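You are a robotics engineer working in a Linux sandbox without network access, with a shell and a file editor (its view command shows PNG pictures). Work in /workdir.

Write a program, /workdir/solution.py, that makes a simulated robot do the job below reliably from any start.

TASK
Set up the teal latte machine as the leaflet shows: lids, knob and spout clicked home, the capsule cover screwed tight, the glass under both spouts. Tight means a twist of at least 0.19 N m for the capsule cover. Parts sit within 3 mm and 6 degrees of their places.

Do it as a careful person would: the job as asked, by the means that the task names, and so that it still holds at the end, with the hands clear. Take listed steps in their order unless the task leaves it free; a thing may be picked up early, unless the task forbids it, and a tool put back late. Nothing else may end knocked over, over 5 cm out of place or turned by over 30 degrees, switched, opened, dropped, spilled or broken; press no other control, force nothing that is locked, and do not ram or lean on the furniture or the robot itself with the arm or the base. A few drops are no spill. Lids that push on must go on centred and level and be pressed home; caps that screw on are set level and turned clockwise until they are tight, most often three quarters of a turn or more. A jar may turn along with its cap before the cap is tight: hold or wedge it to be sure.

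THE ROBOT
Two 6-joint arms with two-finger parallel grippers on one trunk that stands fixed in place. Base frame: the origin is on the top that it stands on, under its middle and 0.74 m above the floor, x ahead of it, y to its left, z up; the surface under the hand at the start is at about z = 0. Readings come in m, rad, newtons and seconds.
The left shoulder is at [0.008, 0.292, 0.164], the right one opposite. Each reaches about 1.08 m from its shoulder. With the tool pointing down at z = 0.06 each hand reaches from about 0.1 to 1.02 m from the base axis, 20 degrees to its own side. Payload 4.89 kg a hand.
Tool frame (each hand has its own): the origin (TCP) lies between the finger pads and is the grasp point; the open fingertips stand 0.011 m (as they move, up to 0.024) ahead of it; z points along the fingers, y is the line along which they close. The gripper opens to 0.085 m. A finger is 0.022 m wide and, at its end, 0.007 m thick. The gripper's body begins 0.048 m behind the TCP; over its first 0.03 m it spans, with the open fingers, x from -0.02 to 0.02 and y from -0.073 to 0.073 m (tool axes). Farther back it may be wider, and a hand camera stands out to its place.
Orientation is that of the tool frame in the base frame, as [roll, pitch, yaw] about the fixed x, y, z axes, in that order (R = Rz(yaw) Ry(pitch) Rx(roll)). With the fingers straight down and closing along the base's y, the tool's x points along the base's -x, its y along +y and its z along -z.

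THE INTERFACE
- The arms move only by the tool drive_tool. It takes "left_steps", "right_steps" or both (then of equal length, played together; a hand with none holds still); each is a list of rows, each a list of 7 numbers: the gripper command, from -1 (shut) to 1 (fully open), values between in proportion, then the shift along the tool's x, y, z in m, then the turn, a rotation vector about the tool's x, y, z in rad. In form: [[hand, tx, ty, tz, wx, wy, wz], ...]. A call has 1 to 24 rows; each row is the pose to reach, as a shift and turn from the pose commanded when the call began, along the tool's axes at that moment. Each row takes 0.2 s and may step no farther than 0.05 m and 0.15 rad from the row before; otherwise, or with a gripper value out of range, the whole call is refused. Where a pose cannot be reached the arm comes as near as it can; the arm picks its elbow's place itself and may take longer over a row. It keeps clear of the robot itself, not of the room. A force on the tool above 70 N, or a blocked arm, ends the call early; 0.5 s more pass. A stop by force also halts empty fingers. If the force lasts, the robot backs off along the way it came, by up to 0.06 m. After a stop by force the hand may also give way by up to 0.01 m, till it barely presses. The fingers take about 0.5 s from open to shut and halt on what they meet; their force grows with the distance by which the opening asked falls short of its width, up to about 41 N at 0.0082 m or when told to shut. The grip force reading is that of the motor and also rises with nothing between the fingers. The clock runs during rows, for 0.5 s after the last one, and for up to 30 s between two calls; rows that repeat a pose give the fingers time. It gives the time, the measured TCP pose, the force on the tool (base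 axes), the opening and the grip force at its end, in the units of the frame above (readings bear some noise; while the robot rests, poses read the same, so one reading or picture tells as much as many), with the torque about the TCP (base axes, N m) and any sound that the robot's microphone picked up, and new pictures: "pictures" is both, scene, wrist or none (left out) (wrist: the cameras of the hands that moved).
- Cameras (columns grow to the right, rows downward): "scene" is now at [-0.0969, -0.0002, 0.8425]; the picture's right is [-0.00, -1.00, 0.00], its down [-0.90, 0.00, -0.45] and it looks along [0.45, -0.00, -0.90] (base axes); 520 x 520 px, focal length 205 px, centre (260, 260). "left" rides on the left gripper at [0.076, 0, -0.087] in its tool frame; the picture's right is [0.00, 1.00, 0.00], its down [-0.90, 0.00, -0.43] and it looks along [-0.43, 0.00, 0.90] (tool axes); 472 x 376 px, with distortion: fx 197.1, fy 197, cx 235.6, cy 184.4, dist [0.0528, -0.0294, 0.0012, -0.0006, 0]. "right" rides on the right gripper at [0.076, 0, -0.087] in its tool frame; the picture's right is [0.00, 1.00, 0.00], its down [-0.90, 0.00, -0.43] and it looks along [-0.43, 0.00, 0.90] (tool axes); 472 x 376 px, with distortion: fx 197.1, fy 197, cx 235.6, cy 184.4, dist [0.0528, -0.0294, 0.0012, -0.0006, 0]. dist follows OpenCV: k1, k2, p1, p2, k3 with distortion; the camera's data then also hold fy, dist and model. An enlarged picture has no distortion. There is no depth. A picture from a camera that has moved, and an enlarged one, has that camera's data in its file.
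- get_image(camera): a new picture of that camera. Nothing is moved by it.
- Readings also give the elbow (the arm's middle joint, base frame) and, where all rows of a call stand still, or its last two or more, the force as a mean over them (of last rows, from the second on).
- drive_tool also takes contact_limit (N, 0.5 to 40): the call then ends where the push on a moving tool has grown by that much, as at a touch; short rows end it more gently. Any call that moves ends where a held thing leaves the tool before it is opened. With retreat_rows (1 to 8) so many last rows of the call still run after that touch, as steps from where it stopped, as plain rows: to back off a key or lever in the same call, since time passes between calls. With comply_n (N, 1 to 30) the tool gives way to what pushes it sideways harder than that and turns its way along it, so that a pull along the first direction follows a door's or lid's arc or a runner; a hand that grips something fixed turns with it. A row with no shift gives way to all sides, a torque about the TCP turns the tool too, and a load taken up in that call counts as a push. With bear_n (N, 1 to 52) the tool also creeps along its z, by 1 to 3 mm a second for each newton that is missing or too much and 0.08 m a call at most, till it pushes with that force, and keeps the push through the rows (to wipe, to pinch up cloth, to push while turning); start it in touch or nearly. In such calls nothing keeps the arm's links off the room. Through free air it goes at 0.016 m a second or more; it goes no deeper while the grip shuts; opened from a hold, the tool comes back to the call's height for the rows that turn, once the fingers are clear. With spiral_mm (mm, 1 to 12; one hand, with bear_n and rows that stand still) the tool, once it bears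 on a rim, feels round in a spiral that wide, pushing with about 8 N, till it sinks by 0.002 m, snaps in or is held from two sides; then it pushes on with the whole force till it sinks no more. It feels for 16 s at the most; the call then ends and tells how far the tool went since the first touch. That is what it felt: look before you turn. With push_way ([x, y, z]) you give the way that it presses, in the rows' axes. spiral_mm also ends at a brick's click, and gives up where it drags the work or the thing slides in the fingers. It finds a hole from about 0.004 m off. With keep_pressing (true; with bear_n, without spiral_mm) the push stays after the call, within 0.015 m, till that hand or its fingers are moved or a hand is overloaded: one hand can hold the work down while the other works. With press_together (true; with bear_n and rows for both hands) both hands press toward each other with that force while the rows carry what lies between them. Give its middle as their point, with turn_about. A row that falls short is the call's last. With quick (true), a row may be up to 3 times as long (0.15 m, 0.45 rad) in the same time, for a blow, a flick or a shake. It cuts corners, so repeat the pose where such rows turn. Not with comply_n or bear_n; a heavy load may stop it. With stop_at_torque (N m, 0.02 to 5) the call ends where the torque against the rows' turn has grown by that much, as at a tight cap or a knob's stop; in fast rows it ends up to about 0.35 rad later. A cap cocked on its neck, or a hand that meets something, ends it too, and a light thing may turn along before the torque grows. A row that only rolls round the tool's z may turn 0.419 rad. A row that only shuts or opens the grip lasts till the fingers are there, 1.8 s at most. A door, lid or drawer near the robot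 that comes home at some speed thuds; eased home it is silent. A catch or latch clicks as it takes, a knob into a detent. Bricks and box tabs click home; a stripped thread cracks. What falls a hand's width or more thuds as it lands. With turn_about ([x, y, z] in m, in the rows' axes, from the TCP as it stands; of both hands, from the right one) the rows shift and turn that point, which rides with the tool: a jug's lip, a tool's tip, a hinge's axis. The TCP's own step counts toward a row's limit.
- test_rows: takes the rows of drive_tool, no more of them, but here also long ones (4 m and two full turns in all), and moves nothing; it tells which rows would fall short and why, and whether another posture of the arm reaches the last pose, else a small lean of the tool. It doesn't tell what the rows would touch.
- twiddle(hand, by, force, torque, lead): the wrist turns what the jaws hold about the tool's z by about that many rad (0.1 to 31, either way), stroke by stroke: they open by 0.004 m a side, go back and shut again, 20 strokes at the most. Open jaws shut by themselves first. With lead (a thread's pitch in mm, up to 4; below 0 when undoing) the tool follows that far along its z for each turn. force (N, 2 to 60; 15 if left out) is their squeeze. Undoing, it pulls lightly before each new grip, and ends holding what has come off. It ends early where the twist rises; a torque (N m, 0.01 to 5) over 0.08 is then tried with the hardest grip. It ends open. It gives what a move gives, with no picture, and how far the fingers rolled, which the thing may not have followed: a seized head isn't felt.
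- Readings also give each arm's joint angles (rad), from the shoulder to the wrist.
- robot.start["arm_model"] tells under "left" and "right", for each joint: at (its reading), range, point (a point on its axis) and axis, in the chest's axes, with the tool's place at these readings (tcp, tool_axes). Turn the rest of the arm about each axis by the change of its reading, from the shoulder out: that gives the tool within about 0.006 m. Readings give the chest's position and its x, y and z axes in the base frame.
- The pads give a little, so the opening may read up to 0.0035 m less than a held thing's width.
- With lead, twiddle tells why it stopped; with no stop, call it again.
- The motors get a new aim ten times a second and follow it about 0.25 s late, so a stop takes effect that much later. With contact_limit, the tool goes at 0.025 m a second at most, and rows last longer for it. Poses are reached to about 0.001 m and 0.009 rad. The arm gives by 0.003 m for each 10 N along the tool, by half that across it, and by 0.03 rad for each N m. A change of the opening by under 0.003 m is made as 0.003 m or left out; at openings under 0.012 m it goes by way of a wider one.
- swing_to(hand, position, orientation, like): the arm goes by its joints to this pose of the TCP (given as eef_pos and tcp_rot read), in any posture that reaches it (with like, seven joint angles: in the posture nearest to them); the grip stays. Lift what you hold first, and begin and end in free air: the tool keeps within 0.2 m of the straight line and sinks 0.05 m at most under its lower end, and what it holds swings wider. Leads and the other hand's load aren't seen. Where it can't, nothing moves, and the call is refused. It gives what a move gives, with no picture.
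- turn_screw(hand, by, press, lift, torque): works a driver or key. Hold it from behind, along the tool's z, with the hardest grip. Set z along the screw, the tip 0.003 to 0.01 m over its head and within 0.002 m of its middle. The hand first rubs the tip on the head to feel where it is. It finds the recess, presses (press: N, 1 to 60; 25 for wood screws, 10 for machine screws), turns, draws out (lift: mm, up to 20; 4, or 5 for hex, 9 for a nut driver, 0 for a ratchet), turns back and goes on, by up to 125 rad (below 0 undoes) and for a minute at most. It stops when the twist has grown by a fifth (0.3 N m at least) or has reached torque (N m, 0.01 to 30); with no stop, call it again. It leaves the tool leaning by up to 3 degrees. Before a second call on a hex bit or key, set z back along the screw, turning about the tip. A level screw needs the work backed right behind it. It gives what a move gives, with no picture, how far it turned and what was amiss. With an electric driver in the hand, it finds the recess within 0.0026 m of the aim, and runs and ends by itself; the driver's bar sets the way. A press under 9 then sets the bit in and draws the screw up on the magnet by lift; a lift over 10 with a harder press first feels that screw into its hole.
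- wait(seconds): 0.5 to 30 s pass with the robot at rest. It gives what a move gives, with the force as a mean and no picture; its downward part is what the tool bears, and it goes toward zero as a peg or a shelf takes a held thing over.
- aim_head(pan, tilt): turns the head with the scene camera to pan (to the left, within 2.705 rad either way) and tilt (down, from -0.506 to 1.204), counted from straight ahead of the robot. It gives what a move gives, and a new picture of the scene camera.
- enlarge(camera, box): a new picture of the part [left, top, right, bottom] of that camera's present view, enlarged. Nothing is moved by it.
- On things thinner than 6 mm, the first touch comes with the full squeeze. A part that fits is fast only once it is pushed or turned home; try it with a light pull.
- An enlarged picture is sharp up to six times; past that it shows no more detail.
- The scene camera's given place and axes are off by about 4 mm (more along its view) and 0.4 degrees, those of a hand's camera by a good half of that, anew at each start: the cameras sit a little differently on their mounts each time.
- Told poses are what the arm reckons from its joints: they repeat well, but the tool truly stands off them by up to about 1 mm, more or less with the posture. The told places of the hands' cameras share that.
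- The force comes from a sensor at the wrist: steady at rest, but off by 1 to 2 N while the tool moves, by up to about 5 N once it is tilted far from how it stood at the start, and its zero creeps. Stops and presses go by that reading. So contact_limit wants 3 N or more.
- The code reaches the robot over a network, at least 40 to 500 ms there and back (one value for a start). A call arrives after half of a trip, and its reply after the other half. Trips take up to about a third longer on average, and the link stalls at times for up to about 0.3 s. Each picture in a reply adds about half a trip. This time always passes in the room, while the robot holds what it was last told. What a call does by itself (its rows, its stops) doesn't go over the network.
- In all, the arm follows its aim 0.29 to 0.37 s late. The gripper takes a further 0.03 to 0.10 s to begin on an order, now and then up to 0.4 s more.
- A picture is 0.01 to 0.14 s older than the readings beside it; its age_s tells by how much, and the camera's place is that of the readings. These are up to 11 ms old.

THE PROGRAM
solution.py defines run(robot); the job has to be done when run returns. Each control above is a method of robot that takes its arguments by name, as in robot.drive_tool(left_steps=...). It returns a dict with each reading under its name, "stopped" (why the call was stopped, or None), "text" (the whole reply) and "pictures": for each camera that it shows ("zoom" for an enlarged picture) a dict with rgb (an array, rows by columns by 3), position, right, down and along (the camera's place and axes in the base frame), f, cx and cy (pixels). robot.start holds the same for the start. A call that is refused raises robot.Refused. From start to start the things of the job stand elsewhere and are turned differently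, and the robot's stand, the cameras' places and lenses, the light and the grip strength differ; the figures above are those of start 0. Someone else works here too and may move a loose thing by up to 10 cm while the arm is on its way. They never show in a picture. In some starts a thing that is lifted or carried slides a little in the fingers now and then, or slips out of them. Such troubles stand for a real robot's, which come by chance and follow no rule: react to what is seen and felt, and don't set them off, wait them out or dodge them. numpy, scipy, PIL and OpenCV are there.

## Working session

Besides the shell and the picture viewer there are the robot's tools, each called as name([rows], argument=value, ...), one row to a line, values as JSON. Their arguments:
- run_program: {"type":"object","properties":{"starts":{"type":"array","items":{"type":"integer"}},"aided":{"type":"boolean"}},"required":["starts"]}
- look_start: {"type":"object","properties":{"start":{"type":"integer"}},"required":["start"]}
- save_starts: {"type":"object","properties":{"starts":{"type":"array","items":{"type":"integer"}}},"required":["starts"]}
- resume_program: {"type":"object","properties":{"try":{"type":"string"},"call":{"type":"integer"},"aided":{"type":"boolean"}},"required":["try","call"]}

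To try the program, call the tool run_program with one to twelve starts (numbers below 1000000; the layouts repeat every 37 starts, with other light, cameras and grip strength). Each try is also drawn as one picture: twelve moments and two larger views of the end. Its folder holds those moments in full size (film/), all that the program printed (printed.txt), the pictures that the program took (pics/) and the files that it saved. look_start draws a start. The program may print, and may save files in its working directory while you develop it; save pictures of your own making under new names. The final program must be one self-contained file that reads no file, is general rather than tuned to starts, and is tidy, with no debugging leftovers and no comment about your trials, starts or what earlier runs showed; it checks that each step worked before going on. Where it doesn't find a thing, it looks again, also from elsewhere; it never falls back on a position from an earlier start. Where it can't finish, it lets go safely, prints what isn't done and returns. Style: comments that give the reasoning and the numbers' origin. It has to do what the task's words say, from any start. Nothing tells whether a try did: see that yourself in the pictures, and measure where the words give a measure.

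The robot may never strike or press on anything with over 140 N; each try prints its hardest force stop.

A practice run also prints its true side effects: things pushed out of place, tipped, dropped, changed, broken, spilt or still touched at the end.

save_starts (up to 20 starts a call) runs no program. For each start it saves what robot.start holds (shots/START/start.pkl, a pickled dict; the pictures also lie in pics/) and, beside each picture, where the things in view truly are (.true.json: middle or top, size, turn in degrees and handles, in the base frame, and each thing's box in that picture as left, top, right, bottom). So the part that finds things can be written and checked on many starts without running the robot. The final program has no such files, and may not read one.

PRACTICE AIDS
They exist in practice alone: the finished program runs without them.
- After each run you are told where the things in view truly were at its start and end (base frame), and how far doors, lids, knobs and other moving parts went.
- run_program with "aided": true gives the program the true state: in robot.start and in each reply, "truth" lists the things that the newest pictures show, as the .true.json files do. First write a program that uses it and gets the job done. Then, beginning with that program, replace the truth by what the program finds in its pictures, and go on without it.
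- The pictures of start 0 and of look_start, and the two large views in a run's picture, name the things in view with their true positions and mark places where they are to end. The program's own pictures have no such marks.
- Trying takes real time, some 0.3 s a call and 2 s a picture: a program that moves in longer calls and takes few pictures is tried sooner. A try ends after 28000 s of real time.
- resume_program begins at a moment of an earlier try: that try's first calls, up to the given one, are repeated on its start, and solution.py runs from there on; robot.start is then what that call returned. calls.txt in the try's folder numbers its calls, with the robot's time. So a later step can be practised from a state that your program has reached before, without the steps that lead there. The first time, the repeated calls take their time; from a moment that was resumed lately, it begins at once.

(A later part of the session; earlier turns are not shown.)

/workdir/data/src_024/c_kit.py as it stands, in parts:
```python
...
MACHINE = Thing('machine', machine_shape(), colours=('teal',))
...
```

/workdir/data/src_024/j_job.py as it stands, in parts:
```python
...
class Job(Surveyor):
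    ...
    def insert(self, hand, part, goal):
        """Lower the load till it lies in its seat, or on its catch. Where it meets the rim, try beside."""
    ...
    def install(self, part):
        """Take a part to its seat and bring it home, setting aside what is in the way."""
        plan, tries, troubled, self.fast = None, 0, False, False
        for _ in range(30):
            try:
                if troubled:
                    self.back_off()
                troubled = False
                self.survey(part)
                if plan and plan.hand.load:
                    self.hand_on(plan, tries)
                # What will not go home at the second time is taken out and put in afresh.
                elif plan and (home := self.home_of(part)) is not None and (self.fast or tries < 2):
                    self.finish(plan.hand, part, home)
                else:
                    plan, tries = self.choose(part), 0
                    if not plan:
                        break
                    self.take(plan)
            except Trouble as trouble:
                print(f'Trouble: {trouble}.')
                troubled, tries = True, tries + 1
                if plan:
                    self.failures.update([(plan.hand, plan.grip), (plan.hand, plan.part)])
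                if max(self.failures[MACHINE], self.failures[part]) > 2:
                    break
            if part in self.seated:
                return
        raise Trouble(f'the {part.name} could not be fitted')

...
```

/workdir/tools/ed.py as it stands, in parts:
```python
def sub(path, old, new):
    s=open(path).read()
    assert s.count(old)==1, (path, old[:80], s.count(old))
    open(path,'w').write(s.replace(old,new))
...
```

```bash
cd /workdir && cat src/h_plan.py; cat dev/v6.py dev/v8.py; cat dev/slips.py
```

```text
# --------------------------------------------------------------- planning

# rest: the idle arm's joints. tool: the pose, in the part's frame, of the grip as it is turned for taking.
# spot: where on the bench the part goes (None: into its seat), spin: how it is turned there.
Plan = namedtuple('Plan', 'cost part hand rest grip tool spot spin')

# Room between each finger and a part, on the way to it and from it.
PLAY = 6 * MM
# The tray is let into its bay this far out, so that the fingers stay in front of the machine.
TRAY_OUT = 26 * MM
# An idle arm holds its hand high: (pan in degrees towards the middle, lift, elbow).
RESTS = np.array([(pan * DEG, lift, elbow, lift + elbow, math.pi / 2, 0) for pan, lift, elbow in
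                  ((0, -.25, 1.7), (0, -.7, 1.95), (-25, -.25, 1.7), (-25, -.7, 1.95), (20, -.15, 1.55), (25, -.7, 1.95),
                   (0, -.15, 1.35), (0, -1.05, 2.05), (25, -1.05, 2.05), (50, -1.05, 2.05), (20, .15, .9),
                   (45, -.1, 1.), (45, .25, .75), (45, -.4, 1.1), (60, -.05, .75), (60, .3, .5), (75, 0, .6))])


def opened(width):
    return min(.085, width + 2 * PLAY)


def chain(corners, count):
    """Poses along the straight lines between these."""
    return [corners[0]] + [between(a, b, k / count) for a, b in zip(corners, corners[1:]) for k in range(1, count + 1)]


def hover(part, pose, tool):
    """The tool above its grip on a part, with the fingertips 35 mm higher than the part."""
    tool = pose @ tool
    return raised(tool, part.shape.heights(pose)[1] + .035 - apply(tool, (0, 0, fingertip(.085)))[2])


def backed(tool):
    """The tool drawn back so far that its fingers are clear of what they held."""
    return tool @ shift(z=-.05)


class Planner(Cell):
    """Works out which hand takes a part, how, and what has to make way first."""

    def __init__(self, robot):
        super().__init__(robot)
        self.failures = Counter()

    def loose(self, places):
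        return {part: places[part] for part in PARTS if part in places and part not in self.seated + list(IN_BLOCK)}

    def seat_of(self, part, host=None):
        """Where the hand lets go of a part, by its host's place or by this pose of the host."""
        seat = (self.places[part.host] if host is None else host) @ part.seat
        return seat @ shift(y=-TRAY_OUT) if part is TRAY else seat

    def way_in(self, part, goal):
        """A part's poses on its way to a goal: where it is looked at, just before it enters, and there."""
        def off(front, height):
            return shift(*self.places.get(MACHINE, goal)[:3, :3] @ (0, -front, height)) @ goal

        if on_bench(part, goal):
            return [raised(goal, .04), raised(goal, 4 * MM), goal]
        if part is GLASS:
            # It slides in from the front, sinking as it goes: the milk spout passes only 5 mm over its rim.
            return [off(.08, 4.5 * MM), off(0, 2 * MM), goal]
        # The hand is too tall to lift the grid straight over the tray, under the machine's head.
        return [off(.02 * (part is GRID), part.depth + .035), off(0, part.depth + 3 * MM), goal]

    def tray_push(self, hand, places):
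        """The shut fingers' poses above the tray's front, before it, and where it is home; or None."""
        machine, fingers = self.places[MACHINE], hand_balls(0)[0]
        ways = []
        for lean, spin in itertools.product((12, 22), (0, 45, -45, 90, -90)):
            tool = tool_at((3 * MM, 0, .018), 90 * DEG, lean * DEG, 0) @ turn(z=spin * DEG)
            middles = apply(tool, fingers[:, :3])
            foremost = (middles[:, 1] + fingers[:, 3])[middles[:, 2] < .032].max()
            ways.append([machine @ shift(0, -.082 - foremost - front, height) @ tool
                         for front, height in ((TRAY_OUT + 6 * MM, .05), (TRAY_OUT + 6 * MM, 0), (0, 0))])
        space = Space(hand, without(places, TRAY), self.other(hand), None)
        gaps = space.line_gaps([chain(way, 3) for way in ways], 0)
        return ways[gaps.argmax()] if gaps.max() > 3 * MM else None

    def fingertip_press(self, hand, part):
        """The shut fingers' poses above a part's top and on it; or None."""
        top, ways = apply(self.places[part], (0, 0, part.height)), []
        for tilt, yaw in itertools.product((0, 12, -12, 25, -25), range(0, 360, 30)):
            # A tilted hand presses with the lower corner of its pads, 11 mm off their middle.
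            tool = tool_at(top, yaw * DEG, tilt * DEG, 0) @ shift(x=-11 * MM * np.sign(tilt))
            ways.append([raised(tool, .03), tool])
        gaps = Space(hand, without(self.places, part), self.other(hand), self.other(hand).joints).line_gaps(ways, 0)
        costs = np.arange(len(ways)) // 12 + .2 * np.abs(hand.solve([way[0] for way in ways]) - hand.joints).sum(1)
        costs = np.where(gaps > 3 * MM, costs + .01 / np.maximum(gaps, 1e-4), np.inf)
        return ways[costs.argmin()] if np.isfinite(costs.min()) else None

    def rests(self, hand):
        """The postures in which this arm may idle, its present one first."""
        rests = RESTS[self.space(hand, beside=False).gaps(RESTS, .085, hand.load) > .012]
        return sorted(rests, key=lambda rest: np.abs(rest - hand.joints).max() > .05) or [hand.joints]

    def options(self, part, pose, grips, places, line):
        """For each hand and each grip that has room along line(tool): the cost, the part's turn, and the line.

        'pose' is where the part is when it is taken or let go.
        """
        spaces = {hand: Space(hand, without(places, part), self.other(hand), None) for hand in self.hands}
        out = {}
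        for grip in grips:
            # The fingers come from above, and they close level on a part that lies.
            rises = [(pose @ spin @ grip.tool)[2] for spin in part.turns]
            spins = [spin for spin, rise in zip(part.turns, rises)
                     if rise[2] < -.3 and (abs(rise[1]) < .1 or not fallen(pose))]
            lines = [line(spin @ grip.tool) for spin in spins]
            for hand in self.hands if lines else ():
                gaps = spaces[hand].line_gaps(lines, opened(grip.width))
                pan, _, elbow, _, _, roll = hand.solve([poses[-1] for poses in lines]).T
                strain = .15 * np.abs(roll) + 3 * np.maximum(np.abs(elbow - 1.7) - .7, 0) + 1.5 * np.maximum(pan - .8, 0)
                costs = np.where(gaps > 2.5 * MM, .02 / np.maximum(gaps, 1e-4) + strain, np.inf)
                best = costs.argmin()
                if np.isfinite(costs[best]):
                    out[hand, grip] = costs[best], spins[best], lines[best]
        return out

    def takes(self, part, places):
        pose = places[part]
        return self.options(part, pose, part.fallen_grips if fallen(pose) else part.grips, places,
                            lambda tool: chain([hover(part, pose, tool), pose @ tool], 3))

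    def puts(self, part, goal, places, takes):
        """The options for bringing a part to a goal, among these pairs of a hand and a grip."""
        way = chain(self.way_in(part, goal), 3)
        hulls = np.array([apply(pose, part.shape.hull) for pose in way])
        if clearance(hulls, self.loose(without(places, part))).min() < 4 * MM:
            return {}
        if not on_bench(part, goal):
            # The cover is turned about the tool's axis, and a push across that axis bends the wrist.
            steepest = 0 if part is COVER else 15 if part.catch and part not in IN_BLOCK else 90
            hands = [hand for hand in self.hands if part is not TRAY or self.tray_push(hand, places)]
            takes = [(hand, grip) for hand, grip in takes if hand in hands and grip.tilt <= steepest]
        out = self.options(part, goal, dict.fromkeys(grip for _, grip in takes), places,
                           lambda tool: [pose @ tool for pose in way] + [backed(goal @ tool)])
        return {pair: out[pair] for pair in takes if pair in out}

    def plan(self, part, spot=None, taken=None):
        """The best way to bring a part to this spot, or else to its seat; or None.

        It is taken from its place, unless it has been taken by an earlier plan.
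        """
        goal = self.seat_of(part) if spot is None else spot
        takes = ({(taken.hand, taken.grip): (0, taken.tool @ inv(taken.grip.tool), [taken.hand.pose])} if taken
                 else self.takes(part, self.places))
        plans, beside = [], {}
        for (hand, grip), put in self.puts(part, goal, self.places, takes).items():
            if hand not in beside:
                beside[hand] = [(rest, Space(hand, {}, self.other(hand), rest)) for rest in self.rests(self.other(hand))]
            take = takes[hand, grip]
            cost = take[0] + put[0] + grip.cost + self.failures[hand, grip] ** 2 + self.failures[hand, part]
            joints = hand.solve(take[2] + put[2])
            clear = ((order, rest) for order, (rest, space) in enumerate(beside[hand])
                     if space.gaps(joints, .085).min() > 5 * MM)
            plans += [Plan(cost + .3 * order, part, hand, rest, grip, take[1] @ grip.tool, spot, put[1] @ inv(take[1]))
                      for order, rest in itertools.islice(clear, 2)]
        feasible = []
        for plan in sorted(plans, key=lambda plan: plan.cost)[:8]:
            hand = plan.hand
            above, entry = hand.solve([takes[hand, plan.grip][2][0], self.way_in(part, goal @ plan.spin)[0] @ plan.tool])
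            there, back = (Space(hand, places, self.other(hand), plan.rest)
                           for places in (self.places, without(self.places, part)))
            way = back.route(above, entry, plan.grip.width, (part, inv(plan.tool)))
            if way is not None and (taken or there.route(hand.joints, above, .085) is not None):
                # A load that slips from high up may land anyhow, so 0.1 m of height count like 15 degrees of tilt.
                heights = carried(hand.links(way)[0], inv(plan.tool)[None, :3, 3])[..., 2]
                feasible.append(plan._replace(cost=plan.cost + 10 * heights.max()))
            if len(feasible) > 3:
                break
        return min(feasible, key=lambda plan: plan.cost, default=None)

    def spots(self, part, here, rest):
        """Poses in which a part may wait on the bench in this rest, the roomiest and those nearest to 'here' first."""
        if part in IN_BLOCK and not fallen(rest):
            # It can't stand, but in a hole. In its own, with its arm swung past the knob, the spout has most room.
            for yaw in (140, 133, 147) if part is SPOUT and part.host in self.seated else ():
                yield raised(self.seat_of(part), part.catch) @ turn(z=yaw * DEG)
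            for yaw in range(0, 360, 45) if BLOCK in self.places else ():
                yield self.places[BLOCK] @ shift(*IN_BLOCK[part][:3, 3]) @ turn(z=yaw * DEG)
            return
        radius = np.hypot(*apply(rest, part.shape.hull)[:, :2].T).max()
        points = np.array([(x, y, .01) for x in np.arange(.1, .53, .02) for y in np.arange(-.44, .47, .02)])
        room = clearance(points, without(self.places, part, BENCH)) - radius
        for hand in self.hands:
            # The shoulder sweeps 0.22 m round the arm's foot.
            room = np.minimum(room, np.hypot(*(points - hand.base * hand.mirror)[:, :2].T) - .2 - radius / 2)
        # The lane in front of the bay stays free for the tray, the grid and the glass.
        machine = self.places.get(MACHINE, np.eye(4))
        u, v = apply(inv(machine), points)[:, :2].T
        room = np.minimum(room, np.maximum(np.abs(u) - .06, -v - .17) - radius)
        away = np.hypot(*(points - here[:3, 3])[:, :2].T)
        merit = np.minimum(room, .07) - .04 * away
        yaws = (0, 90, 45, -45, 180, -90, 135, -135)[:8 if fallen(rest) else 4 if len(part.turns) < 3 else 1]
        for _ in range(8):
            best = points[merit.argmax()]
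            if room[merit.argmax()] < .015:
                return
            for yaw in yaws:
                yield standing(*best[:2], yaw_of(machine) + yaw * DEG) @ rest
            merit[np.hypot(*(points - best)[:, :2].T) < .07] = -1

    def aside(self, part, helps, rest=np.eye(4)):
        """A plan that sets a loose part down on a free spot where it helps; or None."""
        takes = self.takes(part, self.places)
        for spot in self.spots(part, self.places[part], rest) if takes else ():
            if self.puts(part, spot, self.places, takes) and helps({**self.places, part: spot}):
                if plan := self.plan(part, spot):
                    return plan
        return None

    def parking(self, hand):
        """A pose on the bench at which this hand can set down what it holds; or None."""
        part, held = hand.load[0], (hand, Grip(inv(hand.load[1]), hand.width, 0, 0))
        # If it fits none of its rests, it is let down as it hangs from upright fingers.
        hanging = turn(y=math.pi) @ hand.load[1]
        hanging = raised(hanging, max(-part.shape.heights(hanging)[0], fingertip(hand.width)))
        for rest in [np.eye(4), *(rest for rest, _ in part.falls), hanging]:
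            for spot in self.spots(part, hand.load_pose, rest):
                for _, spin, _ in self.puts(part, spot, self.places, [held]).values():
                    if self.route(hand, hand.solve(hand.carrying_to(self.way_in(part, spot @ spin)[0]))[0]) is not None:
                        return spot @ spin
        return None

    def reaches(self, part, goal, places):
        """Whether one grip serves both to take a part and to bring it to a goal."""
        return bool(self.puts(part, goal, places, self.takes(part, places)))

    def supposing(self, places):
        supposed = copy.copy(self)
        supposed.places = places
        return supposed

    def righting(self, part, twice=True):
        """A plan that turns a fallen part towards its feet, or else lays it where that can be done; or None."""
        def onward(places):
            return self.supposing(places).plan(part) or self.supposing(places).righting(part, False)

        lean = lean_of(self.places[part])
        for rest in sorted([np.eye(4)] + [rest for rest, _ in part.falls], key=lean_of):
            if lean_of(rest) < lean - .1:
                plan = self.aside(part, bool, rest)
            else:
                plan = twice and lean_of(rest) < lean + .1 and self.aside(part, onward, rest)
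            if plan:
                return plan
        return None

    def detour(self, part):
        """A plan for a move to a free spot that brings this part nearer to its seat; or None.

        The part itself may wait there, turned for a better grip, or what stands in its way.
        """
        goal = self.seat_of(part)

        def direct(places):
            return self.reaches(part, goal, places)

        def by_a_spot(places):
            return bool(self.takes(part, places)
                        and self.puts(part, goal, places, list(itertools.product(self.hands, part.grips))))

        movable = not fallen(self.places[part]) and part not in IN_BLOCK and by_a_spot(self.places)
        if fallen(self.places[part]):
            plan = self.righting(part)
        else:
            plan = movable and self.aside(part, lambda places: self.supposing(places).plan(part))
        if plan:
            return plan
        # What is in the way shows when the loose parts are put back, the farthest first, on a bare bench.
        loose = self.loose(without(self.places, part))
        places, blocking = without(self.places, *loose), []
        works = direct if direct(places) else by_a_spot
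        ends = np.array([self.places[part][:2, 3], goal[:2, 3]])
        nearest = sorted(loose, key=lambda other: np.hypot(*(ends - loose[other][:2, 3]).T).min())
        for other in nearest[::-1] if works(places) else ():
            if works({**places, other: loose[other]}):
                places[other] = loose[other]
            else:
                blocking.insert(0, other)
        # If those are hemmed in themselves, their neighbours go first.
        for other in blocking + [other for other in nearest[:4] if blocking and other not in blocking]:
            if plan := self.aside(other, lambda after: works({**places, other: after[other]})):
                return plan
        # Else it is at least brought to where there are more ways to take it.
        ways = len(self.takes(part, self.places))
        return self.aside(part, lambda after: len(self.takes(part, after)) > ways + 1) if movable else None
exec(open('/workdir/tools/dv.py').read())
import time
HEAPED=np.array([[3,3,3,3,3,3],[4,4,5,6,6,4]])*MM_DEG
def heaped_rests(part):
    out=[]
    for rest,_ in part.rests+part.falls:
        out.append(raised(rest,.028))
        for lean,way in itertools.product((12,24,36),range(0,360,90)):
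            pose=turn(*lean*DEG*np.array([math.cos(way*DEG),math.sin(way*DEG)]))@rest
            out.append(raised(pose,-part.shape.heights(pose)[0]))
    return out
def rummage(view,part,spot,dbg=None):
    bare=copy.copy(view); bare.places={}
    search=Search(bare); others=without(view.places,BENCH,part)
    guesses=[g for rest in heaped_rests(part) for g in search.guesses(part,rest,(0,2*math.pi),spot)]
    def gap(pose): return clearance(apply(pose,part.shape.samples[::4,:3]),others).min()
    guesses=sorted((g for g in guesses if abs(gap(g[1]))<.012),key=lambda g:-g[0])
    out=[]
    for rough,pose in guesses[:6]:
        found,met=seek(view,part.shape,pose,HEAPED,middle_of(part,pose),0)
        out.append((merit(met,visible(view,part.shape,found)**2),rough,found,gap(found)))
    return sorted(out,key=lambda o:-o[0])
if __name__=='__main__':
  cases=pickle.load(open('data/propped.pkl','rb')); ims=[]
  for run,(name,t,ps) in cases.items():
    part=BY_NAME[name]
    for p in [p for p in ps if p['cam']!='scene'][:8:2]:
        j,h,v=view_of(p); v.places=j.with_seated(without(v.places,part)); t0=time.time()
        R=rummage(v,part,np.array(t['centre'])+(.015,-.012,0))
        print(run,p['n'],f'{time.time()-t0:.0f}s truth tilt',t['tilt'],[f"{w:.2f}/{r:.2f} off {norm(apply(P,(0,0,part.height/2))-t['centre'])*1e3:.0f} lean {lean_of(P)/DEG:.0f} gap {g*1e3:.0f}" for w,r,P,g in R[:3]],flush=True)
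        if R: ims.append(draw(v,[(part.shape,inv(v.pose)@R[0][2])],1,f"{p['n']} {R[0][0]:.2f}"))
  mont(ims,'pics/m.png',5,380)
__name__='x'
exec(open('/workdir/dev/v6.py').read())
def heaps(view,part,spot):
    bare=copy.copy(view); bare.places={}
    search=Search(bare); others=without(view.places,BENCH,part)
    guesses=[g for rest in heaped_rests(part) for g in search.guesses(part,rest,(0,2*math.pi),spot)]
    guesses=sorted((g for g in guesses if abs(gap(part,g[1],others))<.011),key=lambda g:-g[0])
    return [seek(view,part.shape,pose,HEAPED,middle_of(part,pose),0) for _,pose in guesses[:8]]
def gap(part,pose,others): return clearance(apply(pose,np.vstack([part.shape.samples[::4,:3],part.shape.hull*.7+.3*part.shape.hull.mean(0)])),others).min()
def joint(views,part,pose):
    out=[]
    ray=unit(pose[:3,3]-views[0].pose[:3,3])
    for d in (-.012,0,.012):
        P=shift(*d*ray)@pose; about=middle_of(part,P); rest=inv(about)@P
        x,met=fit([(v,part.shape,lambda x,v=v: inv(v.pose)@about@nudge(x)@rest) for v in views],HEAPED[1],(6,4,3,2,1.2,.8,.8))
        Q=about@nudge(x)@rest
        mets=[refit(v,part.shape,Q,HEAPED[0]/6,(1,.8),about)[1] for v in views]
        out.append((min(merit(m,visible(v,part.shape,Q)**2) for m,v in zip(mets,views)),met,Q))
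    return max(out,key=lambda o:o[0])
def report(views,part,spot,t=None):
    t0=time.time(); R=sorted((joint(views,part,P) for P,m in heaps(views[0],part,spot)),key=lambda o:-o[0])
    others=without(views[0].places,BENCH,part)
    print(part.name,f'{time.time()-t0:.0f}s',[f"{w:.2f}/{m:.2f} lean {lean_of(P)/DEG:.0f} gap {gap(part,P,others)*1e3:.0f} low {part.shape.heights(P)[0]*1e3:.0f}"+(f" off {norm(apply(P,(0,0,part.height/2))-t['centre'])*1e3:.0f}" if t else '') for w,m,P in R[:3]],flush=True)
def apart(a,b,c): return math.acos(min(1,unit(a.pose[:3,3]-c)@unit(b.pose[:3,3]-c)))/DEG
if sys.argv[1]=='pos':
  for run,(name,t,ps) in pickle.load(open('data/propped.pkl','rb')).items():
    part=BY_NAME[name]; V=[]
    for p in ps:
        j,h,v=view_of(p); v.places=j.with_seated(without(v.places,part)); v.n=p['n']; v.cam=p['cam']; V.append(v)
    c=np.array(t['centre'])
    for a in [v for v in V if v.cam!='scene'][:8:3]:
        b=max(V,key=lambda b:min(apart(a,b,c),35)*visible(b,Shape().box(30,30,-30,30),shift(*c))+b.f/norm(b.pose[:3,3]-c)/200)
        print(run,a.n,b.n,b.cam,f'apart {apart(a,b,c):.0f} tilt',t['tilt'],end=' '); report([a,b],part,c+(.015,-.012,0),t)
else:
  rng=np.random.default_rng(1)
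  for run in sys.argv[2:]:
    L=load_log(run)
    C=[p for p in L if p['cam']!='scene' and p['stage']=='go_and_see' and p['n']<26 and 'machine' in p['places']][:3]
    full=[p for p in L if len(p['places'])>=17][0]
    for part in PARTS:
        V=[]
        for k in rng.permutation(3)[:2]:
            p=C[k]; j,h,v=view_of(dict(p,places=full['places'],hands={s:dict(p['hands'][s],mount=full['hands'][s]['mount']) for s in p['hands']})); v.places=without(v.places,part); V.append(v)
        spot=apply(j.places[MACHINE],(rng.choice([-1,1])*rng.uniform(.06,.16),rng.uniform(-.1,.08),.04))
        print(run,end=' '); report(V,part,spot)
    del L

import random as _random
_R=_random.Random()
_drive=Cell.drive
def _drive_and_slip(self,hand,poses,**o):
    part=hand.load and hand.load[0]
    stage=DEV.get('stage')
    doom=DEV['doom'].get(part)
    if doom and stage==doom[0] and len(poses)>7 and o.get('contact_limit',9)>5 and DEV.get('carry'):
        del DEV['doom'][part]
        k=max(2,min(len(poses)-4,int(len(poses)*doom[1])))
        first=k//20*20
        if first: _drive(self,hand,poses[:first],**o)
        steps=[inv(hand.pose)@p for p in poses[first:k+3]]
        rows=[[(hand.opening if first+i<k-1 else min(.085,hand.width+.006))/.0425-1,*map(float,s[:3,3]),*map(float,rotvec(s))] for i,s in enumerate(steps)]
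        rows+=[rows[-1]]*(len(rows)<24)
        self.robot.drive_tool(**{hand.side+'_steps':rows})
        r=self.robot.drive_tool(**{hand.side+'_steps':[[min(.085,hand.width+.012)/.0425-1,0,0,0,0,0,0]]*4})
        hand.read(r)
        trace(f"#{DEV['n']} == SPILL {part.name} {stage} row {k} of {len(poses)} at {hand.pose[:3,3]*1e3}")
        try: return _drive(self,hand,[hand.pose]*3)
        finally:
            tr=[t for c in ('scene',hand.side) for t in self.robot.get_image(camera=c).get('truth') or [] if TRUE_NAMES.get(t['name']) is part]
            DEV['spilt'].append(f"{part.name} from z{hand.pose[2,3]*1e3:.0f} -> "+(f"{np.round(np.array(tr[0]['centre'])*1e3).astype(int).tolist()} foot {tr[0]['foot_top_z'][0]*1e3:.0f} tilt {tr[0]['tilt']}" if tr else '?'))
            trace('    landed',DEV['spilt'][-1])
    return _drive(self,hand,poses,**o)
Cell.drive=_drive_and_slip
_travel=Cell.travel
def _travel2(self,*a,**k):
    DEV['carry']=True
    try: return _travel(self,*a,**k)
    finally: DEV['carry']=False
Cell.travel=_travel2
_take3=Job.take
def _take4(self,plan):
    g=Job.grasp
    def g2(s,p): g(s,p); DEV['carry']=True
    Job.grasp=g2
    try: return _take3(self,plan)
    finally: Job.grasp=g; DEV['carry']=False
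Job.take=_take4
def print(*a):
    trace('>>>',*a)
    if 'slipped' not in a[0]: DEV['said'].append(a[0].replace('Trouble: the ',''))
def _run(robot):
    _R.seed(int(robot.start['pictures']['scene']['rgb'].sum()))
    DEV['doom']={p:(('take',_R.uniform(.5,.9)) if _R.random()<.15 else ('put',_R.random())) for p in PARTS if _R.random()<RATE}
    job=Job(robot)
    for part in PARTS:
        if part.host is MACHINE or part.host in job.seated:
            DEV['spilt']=[]; DEV['said']=[]; n,t=DEV['n'],DEV['t']
            try: job.install(part)
            except Trouble as trouble: job.wind_up()
            except Exception:
                trace(traceback.format_exc()); builtins.print(traceback.format_exc()[-500:]); job.wind_up()
            job.failures[MACHINE]=0
            if DEV['spilt'] or part not in job.seated or DEV['said']:
                builtins.print('OK  ' if part in job.seated else 'FAIL',f"#{n} {DEV['t']-t:.0f}s",'; '.join(DEV['spilt']) or part.name,[f'{k[:60]} x{v}' for k,v in Counter(DEV['said']).items()][:4] or '')
    job.wind_up()
RATE=.5
```

```bash
cd /workdir && cat src/a_geom.py src/b_shape.py; cat tools/dv.py; cat dev/log.py
```

```text
import copy
import functools
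import itertools
import math
import re
from collections import Counter, namedtuple
from dataclasses import dataclass

import cv2
import numpy as np
from scipy.spatial.transform import Rotation

MM = 1e-3
DEG = math.pi / 180
UP = np.array([0., 0., 1.])
# Turns a shift in mm and a rotation vector in degrees into m and rad.
MM_DEG = np.repeat([MM, DEG], 3)


# ------------------------------------------------------------------ poses
# A pose is a 4 x 4 matrix; lengths are in m, angles in rad.

def shift(x=0., y=0., z=0.):
    T = np.eye(4)
    T[:3, 3] = x, y, z
    return T


def turn(x=0., y=0., z=0.):
    """The pose that turns by this rotation vector."""
    T = np.eye(4)
    T[:3, :3] = cv2.Rodrigues(np.array([x, y, z], float))[0]
    return T


def nudge(v):
    """Shift v[:3] and rotation vector v[3:] as one pose."""
    return shift(*v[:3]) @ turn(*v[3:6])


def standing(x, y, yaw, z=0.):
    return shift(x, y, z) @ turn(z=yaw)


def inv(T):
    U = np.eye(4)
    U[:3, :3] = T[:3, :3].T
    U[:3, 3] = -T[:3, :3].T @ T[:3, 3]
    return U


def apply(T, points):
    return np.asarray(points, float) @ T[:3, :3].T + T[:3, 3]


def raised(T, height):
    return shift(z=height) @ T


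def between(A, B, share):
    """The pose this far along the straight way from A to B."""
    step = inv(A) @ B
    return A @ shift(*step[:3, 3] * share) @ turn(*rotvec(step) * share)


def rotvec(T):
    return Rotation.from_matrix(T[:3, :3]).as_rotvec()


def yaw_of(T):
    return math.atan2(T[1, 0], T[0, 0])


def lean_of(T):
    """Angle between a pose's z and the vertical."""
    return math.acos(min(1., max(-1., T[2, 2])))


def wrap(angle, period=2 * math.pi):
    return (angle + period / 2) % period - period / 2


def norm(v):
    return float(np.linalg.norm(v))


def unit(v):
    return v / np.maximum(np.linalg.norm(v, axis=-1, keepdims=True), 1e-12)


# ----------------------------------------------------------------- shapes

def rounded(a, b, r, facets):
    """Corners, anticlockwise, of a rectangle of half sizes a, b with corner radius r."""
    r = max(r, 1e-4)
    steps = np.linspace(0, 1, facets + 1) if facets else np.array([.5])
    out = []
    for quarter, (sx, sy) in enumerate(((1, 1), (-1, 1), (-1, -1), (1, -1))):
        t = (quarter + steps) * math.pi / 2
        out.append(np.c_[sx * (a - r) + r * np.cos(t), sy * (b - r) + r * np.sin(t)])
    return np.vstack(out)


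class Shape:
    """The edges of a thing as a camera sees them, the convex solids that hide edges, and the
    rounded blocks that the arms keep clear of.

    Sizes are given in mm. Each edge sample has a point, a tangent and the normals of
    the two faces that meet there. A crease shows if either face is turned to the
    camera; any other edge only where it is the outline. 'tone' tells, where it is
    known, whether the left of the tangent (seen from above) is the lighter side. Last come
    the sample's weight and the length of the straight stretch that it lies on.
    """
    SPACING = 2.5

    def __init__(self, clear=False):
        self.clear = clear
        self.samples = np.zeros((0, 16))
        self.solids, self.blocks = [], []

    def _edges(self, starts, ends, normals_a, normals_b, crease, at, tone=0):
        rows = []
        for p, q, a, b, sharp in zip(starts, ends, normals_a, normals_b, crease):
            length = norm(q - p)
            if length < .2:
                continue
            count = max(1, round(length / self.SPACING))
            turned = at[:3, :3] @ np.c_[(q - p) / length, a, b]
            for k in range(count):
                point = apply(at, (p + (q - p) * (k + .5) / count) * MM)
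                rows.append([*point, *turned.T.ravel(), sharp, tone, min(1., length / self.SPACING), length * MM])
        if rows:
            self.samples = np.vstack([self.samples, rows])

    def body(self, a, b, r, levels, at=(0, 0), frame=None, edges='creases', hides=True):
        """A convex body: a rounded rectangle, drawn in by an inset at each level (z, inset).

        edges is 'creases', 'outline' (for a body whose corners are rounded off) or None.
        """
        at = (np.eye(4) if frame is None else frame) @ shift(at[0] * MM, at[1] * MM)
        low, high = levels[0][0], levels[-1][0]
        self.blocks.append((at @ shift(z=(low + high) / 2 * MM), np.array([a, b, (high - low) / 2, r]) * MM))
        facets = 10 if r == a == b else 3 if r else 0
        rings = [np.c_[rounded(a - d, b - d, r - d, facets), np.full(4 * facets + 4, z)]
                 for z, d in levels]
        if r == a == b:
            rings = [np.delete(ring, np.s_[facets::facets + 1], 0) for ring in rings]
        side = unit(np.roll(rings[0], -1, 0) - rings[0])
        up = np.tile(UP, (len(side), 1))
        faces = [-up] + [unit(np.cross(side, hi - lo)) for lo, hi in zip(rings, rings[1:])] + [up]
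        planes = np.vstack([np.c_[n, -(n * ring).sum(1) * MM] for n, ring in zip(faces[1:-1], rings)]
                           + [[0, 0, -1, low * MM], [0, 0, 1, -high * MM]])
        if hides and not self.clear:
            middle, size = self.blocks[-1]
            self.solids.append((planes @ inv(at), middle[:3, 3], norm(size[:3])))
        if not edges:
            return self
        limit = math.cos(50 * DEG) if edges == 'creases' else -1
        for ring, below, above in zip(rings, faces, faces[1:]):
            self._edges(ring, np.roll(ring, -1, 0), below, above, (below * above).sum(1) < limit, at)
        for lo, hi, face in zip(rings, rings[1:], faces[1:]):
            before = np.roll(face, 1, 0)
            self._edges(lo, hi, before, face, (before * face).sum(1) < limit, at)
        return self

    def box(self, a, b, z0, z1, at=(0, 0), **more):
        return self.body(a, b, 0, [(z0, 0), (z1, 0)], at, **more)

    def drum(self, r, levels, at=(0, 0), **more):
        return self.body(r, r, r, levels, at, **more)

    def hollow(self, a, b, floor, top, wall):
        """Give a body that hides nothing by itself a floor and four walls that do. a, b: half its inner sizes."""
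        blocks = list(self.blocks)
        self.box(a, b, 0, floor, edges=None)
        for side in (-1, 1):
            self.box(wall / 2, b + wall / 2, floor, top, (side * (a + wall / 2), 0), edges=None)
            self.box(a, wall / 2, floor, top, (0, side * (b + wall / 2)), edges=None)
        self.blocks = blocks
        return self

    def mark(self, a, b, r, z, at=(0, 0), tone=0, face=1):
        """A closed line on a face that looks up (or, with face -1, down).

        Its tone is +1 if it is lighter inside, -1 if darker.
        """
        ring = rounded(a, b, r, 10 if r == a == b else 3 if r else 0)[::face]
        return self.line(np.vstack([ring, ring[:1]]) + at, z, tone, face)

    def ring(self, r, z, at=(0, 0), tone=0, face=1):
        return self.mark(r, r, r, z, at, tone, face)

    def line(self, corners, z, tone=0, face=1):
        points = np.c_[corners, np.full(len(corners), z)].astype(float)
        normals = np.tile(face * UP, (len(points) - 1, 1))
        self._edges(points[:-1], points[1:], normals, normals, np.ones(len(normals)), np.eye(4), tone)
        return self

    def shown(self, eye):
        """Which samples show from this point of the shape's own frame."""
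        s = self.samples
        sight = eye - s[:, :3]
        a, b = (s[:, 6:9] * sight).sum(1) > 0, (s[:, 9:12] * sight).sum(1) > 0
        mask = np.where(s[:, 12] > 0, a | b, a != b)
        mask[mask] = ~self.hides(s[mask, :3], eye, -.3 * MM)
        return mask

    def hides(self, points, eye, grow):
        """Which points lie behind the solids, when these are grown by so much."""
        hidden = np.zeros(len(points), bool)
        rays = unit(points - eye)
        for planes, middle, radius in self.solids:
            offset = middle - eye
            near = ~hidden & (offset @ offset - (rays @ offset) ** 2 < (radius + 2 * MM) ** 2)
            if not near.any():
                continue
            start = points[near] @ planes[:, :3].T + (planes[:, 3] - grow)
            end = planes[:, :3] @ eye + planes[:, 3] - grow
            with np.errstate(divide='ignore', invalid='ignore'):
                t = start / (start - end)
            enter = np.where(start > 0, np.where(end < 0, t, 2.), 0.).max(1)
            leave = np.where((end > 0) & (start <= 0), t, 1.).min(1)
            hidden[near] = enter < leave
        return hidden

    def rod(self, r, start, end, **more):
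        """A round rod between two points."""
        way = np.subtract(end, start, dtype=float)
        axis = unit(np.cross(UP, way)) * math.acos(way[2] / norm(way))
        frame = shift(*np.multiply(start, MM)) @ turn(*axis)
        return self.drum(r, [(0, 0), (norm(way), 0)], frame=frame, **more)

    def heights(self, pose):
        """The lowest and the highest z of the blocks, with the shape at this pose."""
        ends = []
        for frame, size in self.blocks:
            up = pose[2] @ frame
            half = np.abs(up[:3]) @ (size[:3] - (size[3], size[3], 0)) + size[3] * norm(up[:2])
            ends += [up[3] - half, up[3] + half]
        return min(ends), max(ends)

    def hull(self):
        """At most 80 points, spread evenly over the edges."""
        points = self.samples[:, :3]
        chosen, gaps = [], np.full(len(points), np.inf)
        while len(chosen) < 80 and gaps.max() > 3 * MM:
            chosen.append(points[gaps.argmax()])
            gaps = np.minimum(gaps, np.linalg.norm(points - chosen[-1], axis=1))
        return np.array(chosen)

import sys,pickle,glob,os
sys.path.insert(0,'/workdir/tools')
for _f in sorted(glob.glob('/workdir/src/*.py')):
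    exec(compile(open(_f).read(),_f,'exec'))
from mont import mont
from PIL import Image
np.set_printoptions(precision=2,suppress=True,linewidth=170)
def draw(view,items,scale=1,label='',reach=None):
    im=cv2.resize(view.rgb,None,fx=scale,fy=scale,interpolation=cv2.INTER_CUBIC).copy()
    for shape,seen in items:
        s,px,n,d,w=view.edges(shape,seen)
        for p in px:
            cv2.circle(im,tuple(np.round(((p+.5)*scale-.5)*8).astype(int)),6,(255,0,0),-1,cv2.LINE_AA,3)
    cv2.putText(im,label,(3,12),0,.42,(255,255,0),1,cv2.LINE_AA)
    return Image.fromarray(im)
exec(open('/workdir/dev/names.py').read())
BY_NAME={t.name:t for t in PARTS+[MACHINE,BLOCK,LEAFLET,ROOM,BENCH,MAST]}
def load_log(run):
    L=pickle.load(open(glob.glob(f'/workdir/runs/{run}*/log.pkl')[0],'rb'))
    for p in L: p['rgb']=cv2.imdecode(p['rgb'],cv2.IMREAD_UNCHANGED)
    return L
class Fake:
    def __init__(s,i=0): s.start=pickle.load(open(f'/workdir/shots/{i}/start.pkl','rb'))
def job_at(p,start=0):
    j=Job(Fake(start)); j.places={BY_NAME[k]:v for k,v in p['places'].items()}
    for h in j.hands:
        d=p['hands'][h.side]; h.pose=d['pose']; h.joints=d['joints']; h.width=d['width']; h.camera.mount[:]=d['mount']; h.camera.on_carrier=d.get('on_carrier',h.camera.on_carrier); h.load=d['load'] and (BY_NAME[d['load'][0]],d['load'][1])
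    j.seated=[BY_NAME[n] for n in p.get('seated',[])]
    j.dropped={BY_NAME[n] for n in p.get('dropped',[])}
    j.scene.mount[:]=p.get('scene_mount',0)
    if p['cam']=='scene': j.scene.on_carrier=Camera(p,np.eye(4)).on_carrier
    return j
def view_of(p,j=None):
    j=j or job_at(p); h=[h for h in j.hands if h.side==p['cam']]; h=h[0] if h else None
    return j,h,j.outlook(h,picture=p)

import pickle, traceback, os, builtins, time as _time
from PIL import Image as _Image
np.set_printoptions(precision=2,suppress=True,linewidth=200)
DEV={'truth':{},'n':0,'log':[],'job':None,'fits':[],'t':0,'notes':[]}
os.makedirs('fits',exist_ok=True)
_TR=open('trace.txt','w')
def trace(*a): builtins.print(*a,file=_TR,flush=True)
def print(*a):
    trace('>>>',*a); builtins.print(f"#{DEV['n']}",*a)
SHAPES={id(t.shape):t for t in TRUE_NAMES.values()}
class _Robot:
    def __init__(s,robot): s.robot=robot; s.start=robot.start; s.Refused=robot.Refused
    def __getattr__(s,control):
        def f(**a):
            DEV['n']+=1; r=getattr(s.robot,control)(**a); DEV['last']=r; return r
        return f
_call=Cell.call
def _logged(self,control,**a):
    DEV['job']=self; DEV['last']=None
    try: return _call(self,control,**a)
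    finally:
        if DEV['last']: _note(self,control,a,DEV['last'])
def _note(self,control,a,r):
    DEV['t']=r.get('time',DEV['t'])
    for t in r.get('truth') or []:
        o=DEV['truth'].get(t['name']); DEV['truth'][t['name']]=t
        th=TRUE_NAMES.get(t['name'])
        if o and th in self.places and th not in self.seated and DEV.get('stage')!='slide_tray' and norm(np.subtract(o['centre'],t['centre']))>.004 and norm(np.subtract(t['centre'][:2],self.places[th][:2,3]))>(.03 if th is SPOUT else .006): print(f"TRUTH MOVED {t['name']} {o['centre']} -> {t['centre']} tilt {t.get('tilt')}")
    if DEV.get('stage') in ('press','let_go','press_with_fingertips') and TUBE in self.seated and KNOB in self.seated and SPOUT not in self.seated:
        tp=true_places(DEV['truth'].values())
        if SPOUT in tp and FROTHING_LID in tp: trace(f"    #{DEV['n']} spoutyaw {DEV['stage']} {wrap(yaw_of(tp[SPOUT])-yaw_of(tp[FROTHING_LID]))/DEG:.0f}", 'fresh' if any(TRUE_NAMES.get(t['name']) is SPOUT for t in r.get('truth') or []) else 'stale')
    extra=[l for l in r['text'].split('\n') if l and not l.startswith(('left_','right_','time','chest','head pan','left:','right:','zoom','scene','left joints allow','right joints allow'))]
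    h=[x for x in self.hands if x.side+'_steps' in a or a.get('hand')==x.side]
    if h and (r['stopped'] or extra or control!='drive_tool' or DEV.get('all')):
        h=h[0]; txt=' | '.join(extra).replace('the force on the tool changed by as much as was asked; the commanded pose now lies on the row\'s line, as far along as the tool got','TOUCH')
        trace(f"    #{DEV['n']} t={r['time']:.0f} {control} {h.side} p={h.pose[:3,3]*1e3} F={h.force} M={np.array(r[h.side+'_moment'])} w={h.width*1e3:.1f} ff={r[h.side+'_finger_force']}", txt[:330])
    for k,p in r['pictures'].items():
        DEV['log'].append(dict(p,n=DEV['n'],kind=k,cam=a.get('camera'),truth=dict(DEV['truth']),seen=[t['name'] for t in r.get('truth') or []],stage=DEV.get('stage'),
            places={t.name:P.copy() for t,P in self.places.items()},seated=[t.name for t in self.seated],scene_mount=self.scene.mount.copy(),
            hunches=[(t.name,P.copy()) for t,P in self.hunches],dropped=[t.name for t in self.dropped],
            hands={x.side:dict(pose=x.pose.copy(),joints=x.joints.copy(),width=x.width,mount=x.camera.mount.copy(),on_carrier=x.camera.on_carrier,load=x.load and (x.load[0].name,x.load[1].copy())) for x in self.hands}))
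        DEV['log'][-1]['rgb']=cv2.imencode('.png',p['rgb'])[1]
Cell.call=_logged
def _vs(thing,T):
    tr=true_places(DEV['truth'].values()).get(thing)
    return '' if tr is None else f"vs truth {(T[:3,3]-tr[:3,3])*1e3} {wrap(yaw_of(T)-yaw_of(tr),thing.period or 1e-9)/DEG:.1f}"
def _save(v,shape,T,label):
    im=v.rgb.copy()
    for p in v.edges(shape,inv(v.pose)@T)[1]: cv2.circle(im,tuple(np.round(p*8).astype(int)),6,(255,0,0),-1,cv2.LINE_AA,3)
    cv2.putText(im,f"{DEV['n']} {label}",(3,14),0,.5,(255,255,0),1,cv2.LINE_AA)
    _Image.fromarray(im).save(f"fits/{DEV['n']:04d}_{label[:-5].replace(' ','_')}.jpg",quality=85)
_refit=refit
def refit(view,shape,pose,spread,*a,**k):
    new,met=_refit(view,shape,pose,spread,*a,**k)
    if not DEV.get('seeking') and DEV.get('stage') in ('measure_seat','calibrate'): DEV['fits'].append((view,shape,pose,new,met))
    return new,met
_seek=seek
def seek(view,shape,pose,*a,**k):
    DEV['seeking']=True
    try: new,met=_seek(view,shape,pose,*a,**k)
    finally: DEV['seeking']=False
    if DEV.get('stage') in ('measure','measure_load','check'): DEV['fits'].append((view,shape,pose,new,met))
    return new,met
_fit=fit
def fit(terms,spread,reaches,start=0.):
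    x,met=_fit(terms,spread,reaches,start)
    if spread is AS_A_WHOLE: trace(f"    #{DEV['n']} whole met {met:.2f} x {x/MM_DEG}")
    return x,met
_cands=candidates
def candidates(rests,views):
    t0=_time.process_time(); out=_cands(rests,views)
    trace(f"    #{DEV['n']} search {len(rests)} rests, {len(views)} views, {_time.process_time()-t0:.1f} s")
    for m,t,T in out[:16]:
        if m>.3: trace(f"        {m:.2f} {t.name} {T[:3,3]*1e3} lean {lean_of(T)/DEG:.0f} {_vs(t,T)}")
    return out
_ident=identify
def identify(view,things,hunch):
    m,t,T=out=_ident(view,things,hunch)
    trace(f"    #{DEV['n']} identify {hunch[0].name} -> {m:.2f} {t.name} {T[:3,3]*1e3} lean {lean_of(T)/DEG:.0f} {_vs(t,T)}")
    _save(view,t.shape,T,f"{t.name} {m:.2f}")
    return out
_judge=judge
def judge(views,thing,pose):
    r=_judge(views,thing,pose)
    if DEV.get('stage')=='review': trace(f"    #{DEV['n']} review {DEV['log'][-1]['cam']} {thing.name} met {r[1]:.2f} moved {norm(r[0][:3,3]-pose[:3,3])*1e3:.1f}", 'DOUBT' if r[1]<.4 or norm(r[0][:3,3]-pose[:3,3])>.005 else '')
    return r
def _flush():
    F=DEV['fits']; DEV['fits']=[]
    for v,shape,pose,new,met in F:
        key=id(shape)
        thing=SHAPES[key]; name=thing.name
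        trace(f"    #{DEV['n']} {DEV.get('was')} {name} met {met:.2f} moved {(new[:3,3]-pose[:3,3])*1e3} {rotvec(inv(pose)@new)/DEG}",_vs(thing,new))
        _save(v,shape,new,f"{name} {met:.2f}")
def _wrap(name,announce,flush=False,after=None):
    f=getattr(Job,name,None)
    if f is None: return
    def g(self,*a,**k):
        d=[x.name if isinstance(x,Thing) else x.side if isinstance(x,Hand) else f"{x.part.name} [{x.hand.side} cost {x.cost:.1f} tilt {math.asin(np.clip(x.tool[2,0],-1,1))/-DEG:.0f} w {x.grip.width*1e3:.0f}{' BENCH' if x.spot is not None else ''}]" if isinstance(x,Plan) else '' for x in a]
        if announce: trace(f"#{DEV['n']} t={DEV['t']:.0f} == {name}",*d)
        old=DEV.get('stage'); DEV['stage']=name; was=DEV.get('all')
        if name in ('press',): DEV['all']=True
        if flush: DEV['fits']=[]
        try: return f(self,*a,**k)
        finally:
            DEV['stage']=old; DEV['all']=was; DEV['was']=name
            if flush: _flush()
            if after: after(self,*a)
    setattr(Job,name,g)
def _short(self,hand,part,goal=None):
    if hand.load and goal is not None: trace(f"    {part.name}: load - goal {(hand.load_pose[:3,3]-goal[:3,3])*1e3} F={hand.force}")
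def _cal(self,hand=None):
    c=hand.camera if hand else self.scene
    if MACHINE in self.places: trace('    mount',c.mount[:3]*1e3,c.mount[3:]/DEG,'machine',_vs(MACHINE,self.places[MACHINE]),'leaflet',_vs(LEAFLET,self.places.get(LEAFLET,np.eye(4))))
for _n in ('take','put','finish','set_down','slide_tray','press_with_fingertips','screw','back_off','detour','go_and_see','lose','wind_up','tiles','hand_on','righting','parking'): _wrap(_n,True)
_wrap('calibrate',True,True,after=_cal); _wrap('get_bearings',True,after=_cal)
for _n in ('review','follow_hunches','let_go'): _wrap(_n,False)
for _n in ('measure','measure_load','measure_seat','check'): _wrap(_n,False,True)
for _n in ('insert','press'): _wrap(_n,False,after=_short)
_run=run
def run(robot):
    for t in robot.start.get('truth') or []: DEV['truth'][t['name']]=t
    try: _run(_Robot(robot))
    except Exception:
        trace(traceback.format_exc()); builtins.print(traceback.format_exc()[-600:])
    pickle.dump(DEV['log'],open('log.pkl','wb'))
    job=DEV['job']
    if DEV['truth']:
        job.call('get_image',camera='scene')
        TP=true_places(DEV['truth'].values()); W={MACHINE:TP[MACHINE]}; bad=[]
        for p in PARTS:
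            W[p]=W[p.host]@p.seat; d=inv(W[p])@TP[p]; yaw=wrap(yaw_of(d),p.period if len(p.turns)<3 else 1e-9)/DEG
            trace('final',p.name,d[:3,3]*1e3,round(yaw,1))
            if norm(d[:3,3])>.0025 or abs(yaw)>4: bad.append(f"{p.name} {norm(d[:3,3])*1e3:.1f} mm {yaw:.0f} deg")
        builtins.print('off:',bad if len(bad)<4 else len(bad))
    builtins.print(f"calls {DEV['n']} time {DEV['t']:.0f} cpu {_time.process_time():.0f}")
```

```bash
cd /workdir && cp -r src data/src_025 && sed -n 1,400p src/f_arm.py | grep -n "def clearance" -A22 && cat tools/ed.py && python3 - <<'E'
import sys; sys.path.insert(0,'tools')
from ed import *
sub('src/j_job.py',"""        plan, tries, troubled, self.fast = None, 0, False, False
        for _ in range(30):
            try:""","""        plan, tries, troubles, troubled, self.fast = None, 0, 0, False, False
        for _ in range(30):
            try:""")
sub('src/j_job.py',"""                troubled, tries = True, tries + 1
""","""                troubled, tries, troubles = True, tries + 1, troubles + 1
""")
sub('src/j_job.py',"""                if max(self.failures[MACHINE], self.failures[part]) > 2:
""","""                if troubles > 12 or max(self.failures[MACHINE], self.failures[part]) > 2:
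""")
E
grep -n "troubles" src/j_job.py
```

```text
91:def clearance(points, places):
92-    """Distance from each point to the nearest of these things."""
93-    return np.min([np.ones(points.shape[:-1])] + [block_gaps(points, *block) for block in blocks_of(places)], axis=0)
94-
95-
96-def ball_gaps(middles, radii, others, other_radii):
97-    """The least gap between two sets of balls, for each row."""
98-    squares = ((middles ** 2).sum(-1)[..., None] + (others ** 2).sum(-1)[..., None, :]
99-               - 2 * middles @ np.swapaxes(others, -1, -2))
100-    return (np.sqrt(np.maximum(squares, 0)) - radii[:, None] - other_radii).min((-1, -2))
101-
102-
103-def small_steps(postures):
104-    return np.vstack([np.linspace(a, b, 2 + int(np.abs(b - a).max() / .025)) for a, b in zip(postures, postures[1:])])
105-
106-
107-class Space:
108-    """The room that one arm has, among the things at their places and beside the other arm."""
109-    FAR = .05
110-
111-    def __init__(self, arm, places, other, other_joints):
112-        """With other_joints None, the other arm counts only with its fixed column."""
113-        self.arm = arm
def sub(path, old, new):
    s=open(path).read()
    assert s.count(old)==1, (path, old[:80], s.count(old))
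    open(path,'w').write(s.replace(old,new))
def span(path, start, end, new):
    s=open(path).read()
    assert s.count(start)==1, (path, start, s.count(start))
    a=s.index(start); b=s.index(end,a+len(start)) if end else len(s)
    open(path,'w').write(s[:a]+new+s[b:])
326:        plan, tries, troubles, troubled, self.fast = None, 0, 0, False, False
345:                troubled, tries, troubles = True, tries + 1, troubles + 1
348:                if troubles > 12 or max(self.failures[MACHINE], self.failures[part]) > 2:
```

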